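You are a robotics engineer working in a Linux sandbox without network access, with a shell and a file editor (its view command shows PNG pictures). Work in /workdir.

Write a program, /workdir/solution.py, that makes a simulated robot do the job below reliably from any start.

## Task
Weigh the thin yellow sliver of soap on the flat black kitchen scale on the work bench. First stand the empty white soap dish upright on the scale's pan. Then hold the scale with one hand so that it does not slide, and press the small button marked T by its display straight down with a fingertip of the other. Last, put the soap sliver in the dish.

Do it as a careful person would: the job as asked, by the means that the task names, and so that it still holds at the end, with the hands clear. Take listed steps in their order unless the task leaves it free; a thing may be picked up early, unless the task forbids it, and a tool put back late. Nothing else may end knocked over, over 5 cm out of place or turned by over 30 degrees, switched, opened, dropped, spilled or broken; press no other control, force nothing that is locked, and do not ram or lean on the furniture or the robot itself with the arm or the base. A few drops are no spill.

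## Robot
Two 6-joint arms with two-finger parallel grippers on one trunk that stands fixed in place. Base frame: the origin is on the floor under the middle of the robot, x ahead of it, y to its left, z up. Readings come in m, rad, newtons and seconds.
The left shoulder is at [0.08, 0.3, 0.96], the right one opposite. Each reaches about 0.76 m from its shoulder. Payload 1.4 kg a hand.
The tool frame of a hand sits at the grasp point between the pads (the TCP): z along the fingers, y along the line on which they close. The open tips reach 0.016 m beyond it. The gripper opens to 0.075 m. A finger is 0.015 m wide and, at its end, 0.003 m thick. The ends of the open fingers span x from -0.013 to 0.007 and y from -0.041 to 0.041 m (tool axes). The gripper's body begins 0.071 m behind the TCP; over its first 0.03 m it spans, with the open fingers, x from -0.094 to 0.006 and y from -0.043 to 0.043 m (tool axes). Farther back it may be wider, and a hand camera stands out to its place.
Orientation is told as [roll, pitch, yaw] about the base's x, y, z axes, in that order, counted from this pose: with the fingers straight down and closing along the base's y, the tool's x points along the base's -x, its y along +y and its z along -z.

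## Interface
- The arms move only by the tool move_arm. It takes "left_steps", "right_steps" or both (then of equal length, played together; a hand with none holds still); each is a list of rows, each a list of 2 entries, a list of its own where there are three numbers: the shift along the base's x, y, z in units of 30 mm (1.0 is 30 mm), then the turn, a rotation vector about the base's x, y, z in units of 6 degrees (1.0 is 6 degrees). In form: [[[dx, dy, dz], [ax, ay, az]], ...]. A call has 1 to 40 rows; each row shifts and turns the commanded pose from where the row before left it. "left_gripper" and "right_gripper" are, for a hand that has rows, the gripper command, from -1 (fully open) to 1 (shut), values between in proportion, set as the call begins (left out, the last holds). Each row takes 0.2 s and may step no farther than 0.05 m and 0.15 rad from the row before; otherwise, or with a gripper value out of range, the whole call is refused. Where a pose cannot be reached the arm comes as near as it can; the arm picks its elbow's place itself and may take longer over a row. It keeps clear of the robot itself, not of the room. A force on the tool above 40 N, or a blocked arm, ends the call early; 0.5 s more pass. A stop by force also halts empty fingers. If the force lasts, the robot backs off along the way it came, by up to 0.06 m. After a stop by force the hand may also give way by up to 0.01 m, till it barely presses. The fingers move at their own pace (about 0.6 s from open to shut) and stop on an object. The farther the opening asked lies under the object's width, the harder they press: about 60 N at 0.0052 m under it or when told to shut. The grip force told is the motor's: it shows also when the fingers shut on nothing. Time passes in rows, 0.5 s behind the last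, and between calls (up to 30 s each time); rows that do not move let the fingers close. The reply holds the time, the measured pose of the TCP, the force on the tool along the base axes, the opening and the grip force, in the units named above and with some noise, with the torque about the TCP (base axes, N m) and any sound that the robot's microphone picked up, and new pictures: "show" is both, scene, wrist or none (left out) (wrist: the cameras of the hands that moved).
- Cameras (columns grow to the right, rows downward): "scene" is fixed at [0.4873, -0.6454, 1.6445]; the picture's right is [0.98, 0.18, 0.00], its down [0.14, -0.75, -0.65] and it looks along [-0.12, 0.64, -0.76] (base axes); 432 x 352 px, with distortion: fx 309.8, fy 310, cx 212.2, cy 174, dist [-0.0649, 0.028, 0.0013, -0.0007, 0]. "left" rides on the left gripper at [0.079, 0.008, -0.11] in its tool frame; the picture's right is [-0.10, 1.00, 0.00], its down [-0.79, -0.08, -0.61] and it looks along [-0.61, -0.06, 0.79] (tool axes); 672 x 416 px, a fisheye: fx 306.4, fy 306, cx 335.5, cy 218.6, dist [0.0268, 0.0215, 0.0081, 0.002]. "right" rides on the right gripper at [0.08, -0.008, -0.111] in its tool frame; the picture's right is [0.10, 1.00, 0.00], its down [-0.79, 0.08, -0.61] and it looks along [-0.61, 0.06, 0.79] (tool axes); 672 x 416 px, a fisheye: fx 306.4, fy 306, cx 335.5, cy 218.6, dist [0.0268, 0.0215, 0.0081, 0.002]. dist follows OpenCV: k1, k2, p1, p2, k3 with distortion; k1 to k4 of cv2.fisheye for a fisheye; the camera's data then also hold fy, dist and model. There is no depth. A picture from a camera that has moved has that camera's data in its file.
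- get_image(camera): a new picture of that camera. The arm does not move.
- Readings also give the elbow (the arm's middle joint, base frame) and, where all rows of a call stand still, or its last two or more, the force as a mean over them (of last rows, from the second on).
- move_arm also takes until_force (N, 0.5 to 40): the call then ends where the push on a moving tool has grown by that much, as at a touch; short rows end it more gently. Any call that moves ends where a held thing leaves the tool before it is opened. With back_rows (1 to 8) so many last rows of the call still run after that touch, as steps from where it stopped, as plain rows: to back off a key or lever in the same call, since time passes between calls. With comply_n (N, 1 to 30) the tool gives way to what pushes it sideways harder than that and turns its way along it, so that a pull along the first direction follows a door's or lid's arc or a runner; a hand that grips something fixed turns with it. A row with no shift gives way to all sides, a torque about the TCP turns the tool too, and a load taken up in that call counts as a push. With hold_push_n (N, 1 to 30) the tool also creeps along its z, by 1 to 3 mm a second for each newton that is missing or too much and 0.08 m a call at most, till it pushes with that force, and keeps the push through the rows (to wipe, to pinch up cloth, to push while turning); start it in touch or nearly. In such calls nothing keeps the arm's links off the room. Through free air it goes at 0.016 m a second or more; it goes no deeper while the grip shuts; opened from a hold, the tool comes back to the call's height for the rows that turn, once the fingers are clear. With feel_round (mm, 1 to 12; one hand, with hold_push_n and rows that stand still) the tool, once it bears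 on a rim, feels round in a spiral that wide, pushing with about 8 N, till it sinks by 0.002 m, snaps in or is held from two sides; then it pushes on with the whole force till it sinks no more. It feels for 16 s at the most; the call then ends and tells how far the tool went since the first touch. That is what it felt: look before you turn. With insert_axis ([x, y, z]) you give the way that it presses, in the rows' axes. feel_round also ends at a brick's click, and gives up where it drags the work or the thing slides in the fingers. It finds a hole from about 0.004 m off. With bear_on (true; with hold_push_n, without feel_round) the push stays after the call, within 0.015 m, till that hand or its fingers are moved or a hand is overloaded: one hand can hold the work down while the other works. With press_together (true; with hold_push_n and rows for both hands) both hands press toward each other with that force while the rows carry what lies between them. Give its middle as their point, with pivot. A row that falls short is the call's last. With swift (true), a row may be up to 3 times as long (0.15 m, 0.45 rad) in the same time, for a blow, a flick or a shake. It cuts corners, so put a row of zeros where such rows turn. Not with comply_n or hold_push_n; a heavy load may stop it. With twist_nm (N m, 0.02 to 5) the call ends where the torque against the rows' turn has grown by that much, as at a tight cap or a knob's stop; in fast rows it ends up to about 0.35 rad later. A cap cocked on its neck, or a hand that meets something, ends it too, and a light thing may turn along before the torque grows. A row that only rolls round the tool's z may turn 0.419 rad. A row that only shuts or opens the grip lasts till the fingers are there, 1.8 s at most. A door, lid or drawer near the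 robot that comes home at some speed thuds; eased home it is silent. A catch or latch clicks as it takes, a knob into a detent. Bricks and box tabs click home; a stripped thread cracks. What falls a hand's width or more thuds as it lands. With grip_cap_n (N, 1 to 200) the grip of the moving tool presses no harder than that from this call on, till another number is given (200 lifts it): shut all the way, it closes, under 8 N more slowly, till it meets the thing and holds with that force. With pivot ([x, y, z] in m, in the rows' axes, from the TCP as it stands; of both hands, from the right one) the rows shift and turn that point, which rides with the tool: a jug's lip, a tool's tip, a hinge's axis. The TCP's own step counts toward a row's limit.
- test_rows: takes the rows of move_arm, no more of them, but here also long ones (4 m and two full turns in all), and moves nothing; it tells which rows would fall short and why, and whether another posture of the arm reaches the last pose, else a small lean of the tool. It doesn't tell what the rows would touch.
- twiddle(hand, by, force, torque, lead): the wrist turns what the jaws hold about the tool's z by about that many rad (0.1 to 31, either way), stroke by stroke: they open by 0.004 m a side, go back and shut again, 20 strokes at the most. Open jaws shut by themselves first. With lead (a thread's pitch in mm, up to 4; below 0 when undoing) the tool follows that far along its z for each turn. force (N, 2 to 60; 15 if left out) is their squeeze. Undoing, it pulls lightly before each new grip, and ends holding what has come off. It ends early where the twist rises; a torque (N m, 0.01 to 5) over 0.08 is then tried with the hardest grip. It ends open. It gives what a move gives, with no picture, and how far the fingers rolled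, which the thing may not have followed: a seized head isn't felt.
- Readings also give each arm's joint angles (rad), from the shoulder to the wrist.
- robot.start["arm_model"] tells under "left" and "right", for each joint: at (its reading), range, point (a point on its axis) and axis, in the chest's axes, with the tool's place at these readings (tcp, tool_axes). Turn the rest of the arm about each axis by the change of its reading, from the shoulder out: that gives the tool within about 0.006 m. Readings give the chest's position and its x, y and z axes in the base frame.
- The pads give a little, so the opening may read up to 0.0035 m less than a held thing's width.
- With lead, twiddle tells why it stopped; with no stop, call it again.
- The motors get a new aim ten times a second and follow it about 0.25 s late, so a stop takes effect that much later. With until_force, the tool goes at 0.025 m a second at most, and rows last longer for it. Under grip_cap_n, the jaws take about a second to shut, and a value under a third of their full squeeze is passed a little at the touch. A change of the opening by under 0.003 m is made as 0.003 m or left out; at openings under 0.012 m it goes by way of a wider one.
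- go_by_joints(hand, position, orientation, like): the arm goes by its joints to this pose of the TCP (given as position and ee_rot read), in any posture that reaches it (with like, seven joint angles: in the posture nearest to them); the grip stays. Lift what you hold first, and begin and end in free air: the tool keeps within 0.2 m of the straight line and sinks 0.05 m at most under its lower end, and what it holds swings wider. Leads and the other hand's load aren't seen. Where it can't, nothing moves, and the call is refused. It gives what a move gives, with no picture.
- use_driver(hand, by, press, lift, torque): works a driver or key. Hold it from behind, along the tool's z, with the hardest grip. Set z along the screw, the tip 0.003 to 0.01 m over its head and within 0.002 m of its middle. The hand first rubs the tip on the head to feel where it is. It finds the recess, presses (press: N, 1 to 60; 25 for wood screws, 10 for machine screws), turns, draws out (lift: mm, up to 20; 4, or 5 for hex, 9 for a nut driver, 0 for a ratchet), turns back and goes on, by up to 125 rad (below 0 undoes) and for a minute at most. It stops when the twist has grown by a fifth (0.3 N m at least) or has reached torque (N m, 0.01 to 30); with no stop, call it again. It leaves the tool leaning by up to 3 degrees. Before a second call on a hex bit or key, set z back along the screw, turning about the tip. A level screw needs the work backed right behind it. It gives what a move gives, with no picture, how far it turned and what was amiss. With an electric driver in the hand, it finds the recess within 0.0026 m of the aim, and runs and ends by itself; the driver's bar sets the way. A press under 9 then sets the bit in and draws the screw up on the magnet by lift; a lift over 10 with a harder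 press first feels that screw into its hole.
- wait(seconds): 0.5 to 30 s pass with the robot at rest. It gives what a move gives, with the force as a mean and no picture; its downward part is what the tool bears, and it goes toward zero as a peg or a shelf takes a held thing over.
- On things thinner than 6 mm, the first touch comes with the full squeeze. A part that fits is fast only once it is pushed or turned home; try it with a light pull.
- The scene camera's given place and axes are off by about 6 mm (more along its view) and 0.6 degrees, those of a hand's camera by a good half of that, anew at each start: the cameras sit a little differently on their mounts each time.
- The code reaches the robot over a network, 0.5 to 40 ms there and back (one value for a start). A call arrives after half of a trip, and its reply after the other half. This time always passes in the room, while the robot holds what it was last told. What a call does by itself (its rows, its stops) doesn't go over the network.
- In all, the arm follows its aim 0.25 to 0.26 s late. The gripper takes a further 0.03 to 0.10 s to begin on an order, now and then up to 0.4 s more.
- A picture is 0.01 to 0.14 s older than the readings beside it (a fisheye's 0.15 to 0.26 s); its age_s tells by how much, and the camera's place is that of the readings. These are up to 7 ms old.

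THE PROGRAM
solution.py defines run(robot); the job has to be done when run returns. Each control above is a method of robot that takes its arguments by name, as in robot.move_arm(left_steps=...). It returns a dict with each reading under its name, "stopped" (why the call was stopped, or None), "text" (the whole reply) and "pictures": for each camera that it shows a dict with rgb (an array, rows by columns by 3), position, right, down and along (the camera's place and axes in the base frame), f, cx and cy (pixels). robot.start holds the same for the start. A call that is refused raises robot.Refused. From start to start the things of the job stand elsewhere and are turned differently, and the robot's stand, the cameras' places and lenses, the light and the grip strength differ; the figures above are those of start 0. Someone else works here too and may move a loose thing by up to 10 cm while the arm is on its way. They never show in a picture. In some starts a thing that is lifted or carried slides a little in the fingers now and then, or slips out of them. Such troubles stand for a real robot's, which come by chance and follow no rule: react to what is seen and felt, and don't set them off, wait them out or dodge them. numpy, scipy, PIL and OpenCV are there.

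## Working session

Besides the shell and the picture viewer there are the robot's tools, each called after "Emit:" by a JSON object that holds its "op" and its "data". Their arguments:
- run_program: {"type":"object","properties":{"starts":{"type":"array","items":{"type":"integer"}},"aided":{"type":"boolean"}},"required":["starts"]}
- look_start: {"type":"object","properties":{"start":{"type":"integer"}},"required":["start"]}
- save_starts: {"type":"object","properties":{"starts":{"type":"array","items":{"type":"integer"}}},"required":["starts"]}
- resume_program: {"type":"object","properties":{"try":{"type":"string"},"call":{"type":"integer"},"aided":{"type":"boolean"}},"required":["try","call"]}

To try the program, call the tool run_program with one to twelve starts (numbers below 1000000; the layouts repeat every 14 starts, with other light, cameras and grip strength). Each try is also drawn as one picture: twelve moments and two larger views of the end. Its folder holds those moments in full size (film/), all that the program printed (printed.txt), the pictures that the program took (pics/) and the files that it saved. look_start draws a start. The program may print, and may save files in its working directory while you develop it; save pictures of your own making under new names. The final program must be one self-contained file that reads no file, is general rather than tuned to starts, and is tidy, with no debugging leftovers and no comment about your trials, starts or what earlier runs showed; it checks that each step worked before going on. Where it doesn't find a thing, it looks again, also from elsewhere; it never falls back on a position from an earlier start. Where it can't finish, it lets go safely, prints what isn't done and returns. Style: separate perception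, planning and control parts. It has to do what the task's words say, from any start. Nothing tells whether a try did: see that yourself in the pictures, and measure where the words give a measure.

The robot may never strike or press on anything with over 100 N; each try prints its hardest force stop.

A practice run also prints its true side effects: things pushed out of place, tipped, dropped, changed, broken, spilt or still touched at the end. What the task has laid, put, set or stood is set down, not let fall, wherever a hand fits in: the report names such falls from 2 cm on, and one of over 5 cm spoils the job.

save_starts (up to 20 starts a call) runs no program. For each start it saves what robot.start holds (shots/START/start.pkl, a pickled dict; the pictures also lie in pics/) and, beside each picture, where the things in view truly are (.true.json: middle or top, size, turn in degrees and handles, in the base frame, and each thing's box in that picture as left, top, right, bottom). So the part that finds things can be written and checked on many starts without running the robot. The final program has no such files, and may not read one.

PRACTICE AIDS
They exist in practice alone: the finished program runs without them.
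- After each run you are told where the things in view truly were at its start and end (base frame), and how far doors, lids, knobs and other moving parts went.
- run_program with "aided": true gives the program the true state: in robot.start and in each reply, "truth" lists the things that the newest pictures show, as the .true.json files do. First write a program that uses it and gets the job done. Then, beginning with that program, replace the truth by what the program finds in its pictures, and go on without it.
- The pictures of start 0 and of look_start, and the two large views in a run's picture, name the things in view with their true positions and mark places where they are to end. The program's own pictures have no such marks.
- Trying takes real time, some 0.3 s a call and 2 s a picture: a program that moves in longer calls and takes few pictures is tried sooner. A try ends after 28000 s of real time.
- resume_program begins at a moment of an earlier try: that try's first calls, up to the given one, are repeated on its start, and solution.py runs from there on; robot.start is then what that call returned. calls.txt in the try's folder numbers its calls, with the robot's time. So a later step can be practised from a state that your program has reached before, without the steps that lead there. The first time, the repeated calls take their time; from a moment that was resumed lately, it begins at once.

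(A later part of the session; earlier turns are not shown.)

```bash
            except MISHAPS as mishap:
                print("While withdrawing:", mishap)

    def run(self):
        steps = [("look over the bench", self.survey), ("stand the dish on the pan", self.stand_dish),
                 ("hold the scale and press T", self.tare), ("put the soap in the dish", self.lay_soap)]
        for number, (name, step) in enumerate(steps):
            trouble = self.attempt(step)
            if trouble:
                print("Not done:", "; ".join(name for name, _ in steps[number:]), f"({trouble})")
                return
        self.withdraw()
        print("Done: the soap lies in the dish on the tared scale.")


def run(robot):
    Job(robot).run()
E
python3 - <<'E'
p='parts/p3_planning.py';s=open(p).read()
a=s.index('    def dish_grip(');b=s.index('    def fingertip(')
s=s[:a]+'''    def search_points(self):
        """Points spread over the bench, each with the hand that is to look there."""
        for hand in HANDS:
            x, y, _ = self.world.chains[hand].shoulder
            for ahead, aside in ((0.42, 0.9), (0.42, 0.2), (0.40, 1.5), (0.55, 0.9), (0.28, 0.6)):
                yield hand, np.array([x + ahead, y * aside, self.world.bench])

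    def nearer_hand(self, point):
        return min(HANDS, key=lambda hand: np.linalg.norm(point - self.world.chains[hand].shoulder))

    def crosswise(self, hand, spot, yaw):
        """The cost of the dish at a spot not lying lengthwise to the hand that is to bring the soap."""
        return (wrap(yaw - self.world.chains[other_hand(hand)].bearing(spot), np.pi) / 0.35) ** 2

    def dish_grip(self, hand):
        """A pinch on the dish's wall with which it can also be stood on the pan."""
        chain, dish = self.world.chains[hand], self.world.pose_of(Dish)
        spot = place(self.world.pose_of(Scale), Scale.pan)
        around, side, tilt, turned = choices(degrees(0, 360, 10), (-1, 1), degrees(15, 56, 5), degrees(-36, 37, 9))
        outward = np.c_[np.cos(around), np.sin(around), 0 * around]
        on_wall = ellipse_points(*np.subtract(Dish.half, Dish.wall), outward) + UP * (Dish.height - 0.012)
        heading = around + side * np.pi / 2
        grips = tool_at(on_wall, aim(heading, tilt, side * self.PINCH_ROLL), (-0.001, 0, 0.003))
        yaw = chain.bearing(spot) + turned - heading
        picks, stands = dish @ grips, upright(*spot, yaw)
        lever = (on_wall[:, :2] * np.c_[np.cos(heading), np.sin(heading)]).sum(1)
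        cost = (self.crosswise(hand, spot, yaw) + 1.5 * tilt ** 2 + 3 * turned ** 2 + 0.3 * (lever / 0.012) ** 2
                + 0.8 * wrap(heading + yaw_of(dish) - chain.bearing(dish[:3, 3])) ** 2)

        def checks(i):
            places = stands[i] @ grips[i]
            ends = [picks[i], places] + [shifted(poses, UP * self.HOVER) for poses in (picks[i], places)]
            return self.strain(hand, *ends) + self.crowding(picks[i], OPENING[Dish], (Scale, Soap))

        return picks[self.cheapest(cost, checks, "take the dish and stand it on the pan")]

    def standing(self, hand):
        """The tool's pose at which the held dish stands level on the pan."""
        spot = place(self.world.pose_of(Scale), Scale.pan)
        bearing = self.world.chains[hand].bearing(spot)
        yaw, nearer = choices(degrees(0, 360, 4), np.arange(0, 0.016, 0.005))
        poses = upright(spot[0] - nearer * np.cos(bearing), spot[1] - nearer * np.sin(bearing), spot[2], yaw)
        poses = poses @ inverse(self.world.held[hand][1])
        cost = self.crosswise(hand, spot, yaw) + 3 * wrap(heading_of(poses) - bearing) ** 2 + (nearer / 0.006) ** 2

        def checks(i):
            return self.strain(hand, poses[i], shifted(poses[i], UP * 0.03)) + self.crowding(poses[i], OPENING[Dish], (Scale,))

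        return poses[self.cheapest(cost, checks, "stand the dish on the pan")]

'''+s[b:]
s=s.replace('''        heading = np.arctan2(-poses[:, 0, 1], poses[:, 1, 1])
''','').replace("np.abs(wrap(heading - self.world.chains[hand].bearing(dish[:3, 3]))) > 1.7","np.abs(wrap(heading_of(poses) - self.world.chains[hand].bearing(dish[:3, 3]))) > 1.7")
s=s.replace('''def tool_at(''','''def heading_of(poses):
    return np.arctan2(-poses[..., 0, 1], poses[..., 1, 1])


def tool_at(''')
s=s.replace('''        fingers = finger_points(opening)
''','''        tips = finger_points(opening)
''').replace("place(poses[i], fingers)","place(poses[i], tips)")
s=s.rstrip()+'''

    def over_dish(self, hand, opening):
        """The tool's pose from which the held soap goes straight down into the dish."""
        goal = self.laying(hand, opening)
        lowest = place(goal @ self.world.held[hand][1], Soap.rings[0])[:, 2].min()
        return self.lifted(hand, goal, self.world.pose_of(Dish)[2, 3] + Dish.height + 0.012 - lowest)


'''
s=s.replace('raise NoWay(what)','raise NoWay("no way was found to " + what)')
open(p,'w').write(s)
p='parts/p5_job.py';s=open(p).read()
s=s.replace('''def other_hand(hand):
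    return HANDS[hand == HANDS[0]]


''','').replace("self.planner.dish_grip(hand, spot)","self.planner.dish_grip(hand)")
open(p,'w').write(s)
p='parts/p1_geometry.py';s=open(p).read()
s=s.replace('''def turn(vector):''','''def other_hand(hand):
    return HANDS[hand == HANDS[0]]


def turn(vector):''')
open(p,'w').write(s)
E
cat > parts/p9_dev.py <<'E'


# ---- development wrapper
import pickle,sys,traceback
np.set_printoptions(linewidth=200,suppress=True,precision=1)
class Rec:
    def __init__(s,r): s.r=r;s.start=r.start;s.Refused=r.Refused;s.log=[dict(r.start,tag='start')];s.notes=[]
    def __getattr__(s,n):
        f=getattr(s.r,n)
        def call(**k):
            st=[x.name for x in traceback.extract_stack()[:-1]];st=st[len(st)-st[::-1].index('attempt'):] if 'attempt' in st else []
            rep=f(**k);s.log.append(dict(rep,tag='.'.join(x for x in st if x[0] not in '_<' and x not in('follow','picture','wrapped')),call=n,args=k));return rep
        return call
def run(robot):
    R=Rec(robot);ev=[]
    def spy(cls,name,fmt):
        f=getattr(cls,name)
        def wrapped(*a,**k):
            out=f(*a,**k);ev.append(f'{len(R.log)-1} {name} {fmt(out,*a,**k)}');return out
        setattr(cls,name,wrapped)
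    J=Job(R);W=J.world
    spy(World,'sight',lambda o,w,p,t,*a:f"{p.camera} {t.name} "+(f"v{o.track.visible:.2f} s{o.track.support:.2f} lv{o.rest[2,3]*1e3:.0f} tilt{np.degrees(tilt_of(o.rest)):.0f} {o.values[40:42]*1e3}" if o else 'NONE'))
    spy(World,'accept',lambda o,*a:f'{o*1e3:.0f} bench{W.bench*1e3:.1f}')
    spy(World,'refit_held',lambda o,w,p:f"{o} {w.held[p.camera][1][:3,3]*1e3} tilt{np.degrees(tilt_of(J.arms.pose(p.camera)@w.held[p.camera][1])):.0f}")
    spy(World,'display_is_zero',lambda o,*a:o);spy(World,'soap_in_dish',lambda o,*a:o)
    spy(Arms,'settle',lambda o,*a:f'{o*1e3:.1f}');spy(Arms,'grip',lambda o,*a:f'{o*1e3:.1f}')
    spy(Arms,'touch_down',lambda o,a,h,*r:f"{o} tip{(place(a.pose(h),FINGERTIP)[2]-W.bench)*1e3:.1f} F{a.readings[h].force}"+(f" load{(place(a.pose(h)@W.held[h][1],(0,0,0))[2]-W.bench)*1e3:.1f}" if h in W.held else ''))
    spy(Arms,'bear_down',lambda o,a,h,*r,**k:f"{o} tip{place(inverse(W.pose_of(Scale))@a.pose(h),FINGERTIP)*1e3} tilt{np.degrees(np.pi-tilt_of(a.pose(h))):.0f} F{a.readings[h].force} lead{a.lead(h)*1e3}")
    spy(Planner,'laying',lambda o,p,h,op:f"{(inverse(W.pose_of(Dish))@o@W.held[h][1])[:3,3]*1e3} pitch{np.degrees(tilt_of(o@W.held[h][1])):.0f} tool{np.degrees(np.pi-tilt_of(o)):.0f}")
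    try: J.run()
    finally:
        open('events.txt','w').write('\n'.join(ev)+'\n');pickle.dump(R.log,open('log.pkl','wb'))
E
sed -i 's/return ch,P,World(ch,P,.86)/return ch,P,World(ch,P)/' lib.py
cat > t7.py <<'E'
from lib import *
def ht(T):
    z=T[:3,2];return f'h{np.degrees(heading_of(T)):.0f} t{np.degrees(np.arccos(-z[2])):.0f} r{np.degrees(np.arcsin(T[2,1])):.0f}'
for s in range(14):
    d=shot(s);ch,P,W=mkworld(d);pl=Planner(W);t0=time.time()
    for th in(Scale,Dish,Soap):
        t=tru(d,th);W.assume(th,upright(*t[:2],0,t[2]),1e-4)
    S=W.pose_of(Scale);sl=lambda h,T:f'{ht(T)} s{pl.postures(h,T)[1]:.2f}';out=[str(s)];worst=[]
    def chk(h,path): worst.append(round(float(pl.postures(h,path)[1].min()),2));return path
    try:
        for h in HANDS: chk(h,pl.transit(h,Reading.of(d,h,ch[h]).tool,pl.parked(h)))
        V=pl.view('left',S[:3,3],.27);out.append('viewS '+sl('left',V));[pl.view(h,p,.3) for h,p in pl.search_points()]
        pick=pl.dish_grip('left');held=inverse(pick)@W.pose_of(Dish);W.held['left']=Dish,held;W.forget(Dish)
        T=pl.standing('left');C=chk('left',pl.carriage('left',pl.lifted('left',pick,.028),shifted(T,UP*.016),Dish));W.assume(Dish,T@held,1e-4);W.held={}
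        out.append(f"pick {sl('left',pick)} put {sl('left',T)} zmax{((C@held)[:,2,3].max()-.86)*1e3:.0f}")
        B=pl.fingertip('right',place(S,Scale.button));H=pl.fingertip('left',place(S,Scale.ledge),B)
        P=chk('right',pl.transit('right',pl.parked('right'),pl.lifted('right',B,.035)))
        out.append('hold '+sl('left',H)+' T '+sl('right',B)+f' gap{gap_between_hands(P,H).min()*1e3:.0f}')
        g=pl.soap_grip('right');held=inverse(g)@W.pose_of(Soap);W.held['right']=Soap,held;W.forget(Soap);T=pl.laying('right',.047);L=inverse(W.pose_of(Dish))@T@held
        C=chk('right',pl.carriage('right',pl.lifted('right',g,.028),pl.over_dish('right',.047),Soap))
        out.append(f"soap {sl('right',g)} lay {sl('right',T)} {L[:3,3]*1e3} p{np.degrees(tilt_of(L)):.0f}")
        if s in(0,6): print(((C@held)[:,2,3]-.86)*1e3)
    except NoWay as e: out.append('NOWAY '+str(e))
    print(' | '.join(out),min(worst),round(time.time()-t0,1))
E
OMP_NUM_THREADS=1 python3 t7.py; cat parts/p[1-59]_*.py > ../solution.py
```

```text
[28.  23.9 21.9 23.8 21.8 23.7 21.7 23.6 21.6 23.5 21.5 27.2 35.2 43.1 51.1 59.1 67.1 75.1 81.  79.  80.9 82.8 80.8 82.7 80.7 82.6 80.6 80.5]
0 | viewS h-39 t30 r0 s0.22 | pick h-63 t45 r-5 s0.41 put h-26 t45 r-5 s0.31 zmax34 | hold h-55 t45 r0 s0.35 T h10 t6 r0 s0.36 gap22 | soap h-54 t30 r0 s0.31 lay h24 t26 r0 s0.29 [ 4.  -0.   9.1] p4 0.11 1.4
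1 | viewS h-32 t30 r0 s0.28 | pick h46 t35 r5 s0.38 put h-44 t35 r5 s0.29 zmax34 | hold h-49 t45 r0 s0.33 T h19 t12 r0 s0.29 gap24 | soap h70 t40 r0 s0.38 lay h36 t36 r0 s0.26 [-8.  -0.  13.1] p4 0.09 2.4
2 | viewS h-39 t30 r0 s0.25 | pick h16 t40 r5 s0.43 put h-48 t40 r5 s0.33 zmax34 | hold h-45 t42 r0 s0.37 T h21 t6 r0 s0.35 gap21 | soap h20 t30 r0 s0.30 lay h32 t26 r0 s0.30 [-4.   0.   9.1] p4 0.09 1.3
3 | viewS h-39 t30 r0 s0.29 | pick h-35 t35 r5 s0.27 put h-48 t35 r5 s0.29 zmax34 | hold h-67 t45 r0 s0.34 T h12 t3 r0 s0.37 gap22 | soap h51 t25 r0 s0.39 lay h32 t25 r-0 s0.32 [4. 0. 9.] p0 0.09 1.3
4 | viewS h-35 t25 r0 s0.25 | pick h17 t35 r5 s0.40 put h-44 t35 r5 s0.31 zmax34 | hold h-55 t45 r0 s0.32 T h16 t9 r0 s0.34 gap21 | soap h26 t35 r0 s0.25 lay h36 t31 r-0 s0.28 [ 4.  -0.  11.1] p4 0.11 1.5
5 | viewS h-45 t30 r0 s0.27 | pick h-36 t35 r5 s0.31 put h-52 t35 r5 s0.29 zmax34 | hold h-24 t42 r0 s0.43 T h25 t3 r0 s0.41 gap22 | soap h-2 t25 r0 s0.22 lay h28 t21 r-0 s0.39 [4.  0.  9.1] p4 0.15 1.4
[28.  24.  30.1 38.1 46.2 54.2 62.2 70.2 78.2 80.3 82.3 80.3 82.4 84.4 82.4 84.5 82.5 84.6 82.6 84.6 82.7 84.7 86.7 84.8 86.8 84.9 86.9 84.9 85. ]
6 | viewS h-36 t30 r0 s0.24 | pick h30 t40 r5 s0.43 put h-48 t40 r5 s0.31 zmax34 | hold h-60 t45 r0 s0.36 T h13 t9 r0 s0.33 gap23 | soap h-74 t20 r4 s0.21 lay h21 t32 r4 s0.29 [-4.  -0.  13.2] p12 0.07 2.8
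7 | viewS h-38 t25 r0 s0.29 | pick h-41 t30 r-5 s0.31 put h-28 t30 r-5 s0.31 zmax34 | hold h-54 t45 r0 s0.26 T h20 t6 r0 s0.40 gap21 | soap h65 t25 r0 s0.35 lay h32 t21 r0 s0.28 [-4.  -0.   9.1] p4 0.07 1.3
8 | viewS h-32 t35 r0 s0.32 | pick h-62 t45 r5 s0.31 put h-32 t45 r5 s0.30 zmax34 | hold h-57 t45 r0 s0.39 T h13 t15 r0 s0.30 gap22 | soap h-22 t45 r0 s0.38 lay h28 t41 r0 s0.28 [ 8.  -0.  15.1] p4 0.11 2.3
9 | viewS h-41 t30 r0 s0.29 | pick h-73 t40 r-5 s0.39 put h-26 t40 r-5 s0.33 zmax34 | hold h-41 t45 r0 s0.32 T h14 t3 r0 s0.40 gap23 | soap h74 t20 r0 s0.44 lay h24 t20 r-0 s0.30 [ 4. -0.  9.] p0 0.12 1.3
10 | viewS h-34 t30 r0 s0.27 | pick h28 t35 r5 s0.34 put h-54 t35 r5 s0.29 zmax34 | hold h-42 t45 r0 s0.33 T h22 t9 r0 s0.29 gap20 | soap h48 t40 r0 s0.39 lay h36 t32 r0 s0.24 [-4.  -0.  11.2] p8 0.1 1.6
11 | viewS h-38 t25 r0 s0.29 | pick h-56 t30 r-5 s0.31 put h-28 t30 r-5 s0.31 zmax34 | hold h-50 t45 r0 s0.26 T h18 t6 r0 s0.40 gap22 | soap h58 t30 r0 s0.36 lay h32 t26 r-0 s0.33 [ 4.  -0.   9.1] p4 0.16 1.3
12 | viewS h-32 t35 r0 s0.32 | pick h-53 t45 r5 s0.24 put h-32 t45 r5 s0.30 zmax34 | hold h-57 t45 r0 s0.39 T h13 t15 r0 s0.30 gap22 | soap h41 t40 r0 s0.25 lay h28 t40 r0 s0.27 [ 8. -0. 15.] p0 0.11 2.5
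13 | viewS h-36 t35 r0 s0.24 | pick h48 t50 r5 s0.43 put h-58 t50 r5 s0.31 zmax34 | hold h-56 t45 r0 s0.42 T h12 t12 r0 s0.32 gap21 | soap h-16 t35 r0 s0.28 lay h32 t35 r-0 s0.26 [ 8.  0. 13.] p0 0.12 2.2
```

```bash
cd /workdir; ls; ls dev dev/parts runs; wc -l dev/parts/*; cat dev/parts/p1_geometry.py
```

```text
dev
pics
runs
shots
solution.py
start0
dev:
a1.py
a10.py
a2.py
a3.py
a4.py
a5.py
a6.py
a7.py
a8.py
a9.py
base.py
build.sh
cam.py
dishK.pkl
dishviews.pkl
fit0.py
kin.py
lib.py
list.py
m0.png
m1.png
m2.png
m3.png
mock.py
parts
poses.pkl
show.py
t1.py
t10.py
t11.py
t12.py
t2.py
t3.py
t4.py
t5.py
t6.py
t7.py
t8.py
t9.py
w.png
x1.py
x2.py

dev/parts:
p1_geometry.py
p2_perception.py
p3_planning.py
p4_control.py
p5_job.py
p9_dev.py

runs:
002_start0
003_start13
003_start14
003_start18
003_start4
003_start7
003_start8
004_start13
004_start14
004_start4
004_start7
004_start8
005_start4
006_start13
  261 dev/parts/p1_geometry.py
  545 dev/parts/p2_perception.py
  314 dev/parts/p3_planning.py
  143 dev/parts/p4_control.py
  313 dev/parts/p5_job.py
   32 dev/parts/p9_dev.py
 1608 total
"""Weigh a soap sliver: dish onto the scale, hold the scale and press T, soap into the dish.

Parts: geometry, perception, planning, control, and the job that strings them together.
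Lengths are in metres, angles in radians, poses are 4 x 4 matrices in the base frame.
"""
from dataclasses import dataclass

import cv2
import numpy as np
from scipy.ndimage import map_coordinates
from scipy.spatial.transform import Rotation

# ======================================================================================
# Geometry: poses, the arms and the shapes of the things
# ======================================================================================

HANDS = ("left", "right")
UP = np.array([0.0, 0.0, 1.0])
FINGERS_DOWN = np.diag([-1.0, 1.0, -1.0])
FULL_OPENING = 0.075
NOMINAL_BENCH_HEIGHT = 0.86  # the pictures refine it


def other_hand(hand):
    return HANDS[hand == HANDS[0]]


def turn(vector):
    """Rotation matrices of one or many rotation vectors."""
    vector = np.asarray(vector, float)
    angle = np.linalg.norm(vector, axis=-1)[..., None, None] + 1e-12
    skew = np.cross(np.eye(3), vector[..., None, :]) / angle
    return np.eye(3) + np.sin(angle) * skew + (1 - np.cos(angle)) * skew @ skew


def turn_vector(matrix):
    """Rotation vectors of one or many rotation matrices."""
    return Rotation.from_matrix(matrix.reshape(-1, 3, 3)).as_rotvec().reshape(matrix.shape[:-1])


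def pose(position=(0, 0, 0), rotation=np.eye(3)):
    position = np.asarray(position, float)
    result = np.zeros(np.broadcast_shapes(position.shape[:-1], rotation.shape[:-2]) + (4, 4))
    result[..., :3, :3], result[..., :3, 3], result[..., 3, 3] = rotation, position, 1
    return result


def twist(six):
    """The pose of a shift followed by a rotation vector."""
    return pose(six[:3], turn(six[3:]))


def upright(x, y, z, yaw):
    return pose(np.stack(np.broadcast_arrays(x, y, z), -1), turn(np.multiply.outer(yaw, UP)))


def inverse(frame):
    return np.linalg.inv(frame)


def place(frame, points):
    """Points given in one or many frames, expressed in the frames' parent."""
    points = np.asarray(points, float)
    if points.ndim == 1:
        return frame[..., :3, :3] @ points + frame[..., :3, 3]
    return points @ np.swapaxes(frame[..., :3, :3], -1, -2) + frame[..., None, :3, 3]


def shifted(frame, shift):
    return pose(shift) @ frame


def difference(first, second):
    """The shift and the rotation vector, in base axes, that lead from one pose to another."""
    return (second[..., :3, 3] - first[..., :3, 3],
            turn_vector(second[..., :3, :3] @ np.swapaxes(first[..., :3, :3], -1, -2)))


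def unit(vectors):
    return vectors / (np.linalg.norm(vectors, axis=-1, keepdims=True) + 1e-12)


def wrap(angle, period=2 * np.pi):
    return (angle + period / 2) % period - period / 2


def yaw_of(frame):
    return np.arctan2(frame[..., 1, 0], frame[..., 0, 0])


def tilt_of(frame):
    return np.arccos(np.clip(frame[..., 2, 2], -1, 1))


class Chain:
    """Kinematics of one arm, from the robot's own arm model."""

    def __init__(self, start, hand):
        model = start["arm_model"][hand]
        self.used = [i for i, axis in enumerate(model["axis"]) if np.linalg.norm(axis) > 0.5]
        chest = pose(start["chest position"], np.array(start["chest axes"]).T)
        self.axes = unit(np.array(model["axis"])[self.used]) @ chest[:3, :3].T
        self.points = place(chest, np.array(model["point"])[self.used])
        self.rest = np.array(model["at"])[self.used]
        self.low, self.high = np.array(model["range"])[self.used].T
        self.rest_tool = chest @ pose(model["tcp"], np.array(model["tool_axes"]).T)
        self.shoulder = self.points[0]

    def links(self, joints):
        """The tool's pose and each joint's point and axis, for one or many postures."""
        rotations = turn(self.axes * (joints - self.rest)[..., None])
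        steps = pose(self.points - (rotations @ self.points[..., None])[..., 0], rotations)
        frame, points, axes = np.eye(4), [], []
        for i in range(len(self.used)):
            frame = frame @ steps[..., i, :, :]
            points.append(place(frame, self.points[i]))
            axes.append(frame[..., :3, :3] @ self.axes[i])
        return frame @ self.rest_tool, np.stack(points, -2), np.stack(axes, -2)

    def tool(self, joints):
        return self.links(joints)[0]

    def bearing(self, point):
        """The direction from the shoulder to a point, seen from above."""
        return np.arctan2(point[..., 1] - self.shoulder[1], point[..., 0] - self.shoulder[0])

    def solve(self, goals):
        """Elbow-up joint angles for one or many tool poses, and their slack to the nearest limit.

        The slack is negative where the pose is out of reach.
        """
        joints = np.broadcast_to(self.rest, goals.shape[:-2] + self.rest.shape).copy()
        swing = self.bearing(goals[..., :3, 3]) - self.bearing(self.rest_tool[:3, 3])
        joints[..., 0] += swing * self.axes[0, 2]
        for _ in range(18):
            tool, points, axes = self.links(joints)
            shift, rotation = difference(tool, goals)
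            miss = np.concatenate([shift, 0.2 * rotation], -1)
            rates = np.concatenate([np.cross(axes, tool[..., None, :3, 3] - points), 0.2 * axes], -1)
            normal = rates @ np.swapaxes(rates, -1, -2) + 2e-5 * np.eye(6)
            step = np.linalg.solve(normal, rates @ miss[..., None])[..., 0]
            step /= np.maximum(1, np.abs(step).max(-1, keepdims=True) / 0.4)
            joints = np.clip(joints + step, self.low, self.high)
        error = np.linalg.norm(miss, axis=-1)
        return joints, np.where(error < 3e-4, self.slack(joints), -error)

    def slack(self, joints):
        room = np.minimum(joints - self.low, self.high - joints)
        room[..., 2] *= 0.3  # a nearly straight elbow leaves hardly any reach
        return room.min(-1)


@dataclass
class Reading:
    """What the motors of one arm tell."""
    tool: np.ndarray
    joints: np.ndarray
    opening: float
    force: np.ndarray

    @classmethod
    def of(cls, reply, hand, chain):
        rotation = Rotation.from_euler("xyz", reply[hand + "_ee_rot"]).as_matrix() @ FINGERS_DOWN
        return cls(pose(reply[hand + "_position"], rotation),
                   np.array(reply[hand + "_joint angles"])[chain.used],
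                   reply[hand + "_opening"], np.array(reply.get(hand + "_mean force", reply[hand + "_ft_force"])))


def finger_corners(opening, side):
    """Corners of the convex tip and of the convex root of one finger, in the tool frame."""
    tip = [(0.006, 0, 0.016), (0.006, 0.003, 0.016), (-0.006, 0, 0.016), (-0.006, 0.003, 0.016)]
    waist = [(0.006, 0, -0.014), (0.006, 0.009, -0.014), (-0.031, 0, -0.014), (-0.031, 0.008, -0.014)]
    root = [(0.006, 0, -0.071), (0.006, 0.025, -0.071), (0.006, 0.025, -0.054),
            (-0.066, 0, -0.071), (-0.066, 0.020, -0.071)]
    return [(np.array(part) + (0, opening / 2, 0)) * (1, side, 1) for part in (tip + waist, waist + root)]


def box_corners(x, y, z):
    return np.array([(a, b, c) for a in x for b in y for c in z])


# The rest of a hand, as boxes that are given by their spans along the tool's axes.
PALM = (-0.094, 0.008), (-0.056, 0.056), (-0.10, -0.063)
HAND_CAMERA = (0.072, 0.098), (-0.020, 0.020), (-0.130, -0.103)
WRIST = (-0.135, 0.0), (-0.04, 0.04), (-0.20, -0.10)


def rounded_ring(half_x, half_y, radius, count):
    """Evenly spread points of a rounded rectangle, and their outward normals."""
    angles = np.concatenate([np.linspace(0, np.pi / 2, 16) + k * np.pi / 2 for k in range(4)] + [[0]])
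    signs = np.repeat([(1, 1), (-1, 1), (-1, -1), (1, -1), (1, 1)], [16, 16, 16, 16, 1], 0)
    normals = np.c_[np.cos(angles), np.sin(angles)]
    points = signs * (half_x - radius, half_y - radius) + radius * normals
    run = np.r_[0, np.cumsum(np.linalg.norm(np.diff(points, axis=0), axis=1))]
    marks = (np.arange(count) + 0.5) / count * run[-1]

    def spread(values):
        return np.c_[np.interp(marks, run, values[:, 0]), np.interp(marks, run, values[:, 1]), 0 * marks]

    return spread(points), unit(spread(normals))


def ellipse_points(half_x, half_y, normals):
    """The points of an ellipse at which it has the given outward normals."""
    scaled = normals * (half_x, half_y, 0)
    return scaled * (half_x, half_y, 0) / np.linalg.norm(scaled, axis=-1, keepdims=True)


def compass(count):
    angles = np.arange(count) * 2 * np.pi / count
    return np.c_[np.cos(angles), np.sin(angles), 0 * angles]


class Scale:
    """Origin under its middle, x pointing away from the display."""
    name = "scale"
    period = 2 * np.pi
    half = (0.110, 0.085)
    height = 0.018
    yaw_doubt = 0.012
    pan = np.array([0.018, 0.0, height])
    ledge = np.array([-0.086, 0.058, height])  # on the display's strip, which is not weighed
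    button = np.array([-0.086, -0.055, height + 0.003])
    display = np.array([-0.086, 0.0, height])
    display_half = (0.0123, 0.0305)
    edge, normals = rounded_ring(*half, 0.020, 140)
    rings = np.array([edge + UP * 0.014, edge + UP * height])


class Dish:
    """Origin under its middle, x along its length."""
    name = "dish"
    period = np.pi
    half = (0.058, 0.046)
    height = 0.0483
    yaw_doubt = 0.05
    play = (0.004, 0.002, 0.004, 0.12, 0.12, 0.12)  # how far it may slide and swing in a grip, in tool axes
    wall = 0.0045
    floor = 0.006
    normals = compass(72)
    rings = np.array([ellipse_points(0.043, 0.035, normals) + UP * 0.002,
                      ellipse_points(0.054, 0.0415, normals) + UP * 0.016,
                      ellipse_points(*half, normals) + UP * 0.037,
                      ellipse_points(*half, normals) + UP * (height - 0.001),
                      ellipse_points(0.057, 0.045, normals) + UP * height])
    lip = ellipse_points(0.056, 0.0445, normals) + UP * height


class Soap:
    """Origin under its middle, x along its length."""
    name = "soap"
    period = np.pi
    half = (0.035, 0.020)
    height = 0.012
    yaw_doubt = 0.04
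    play = (0.006, 0.002, 0.006, 0.06, 0.2, 0.06)
    edge, normals = rounded_ring(*half, 0.013, 56)
    rings = np.array([edge - 0.003 * normals, edge + UP * 0.003, edge + UP * 0.009,
                      edge - 0.003 * normals + UP * height])
```

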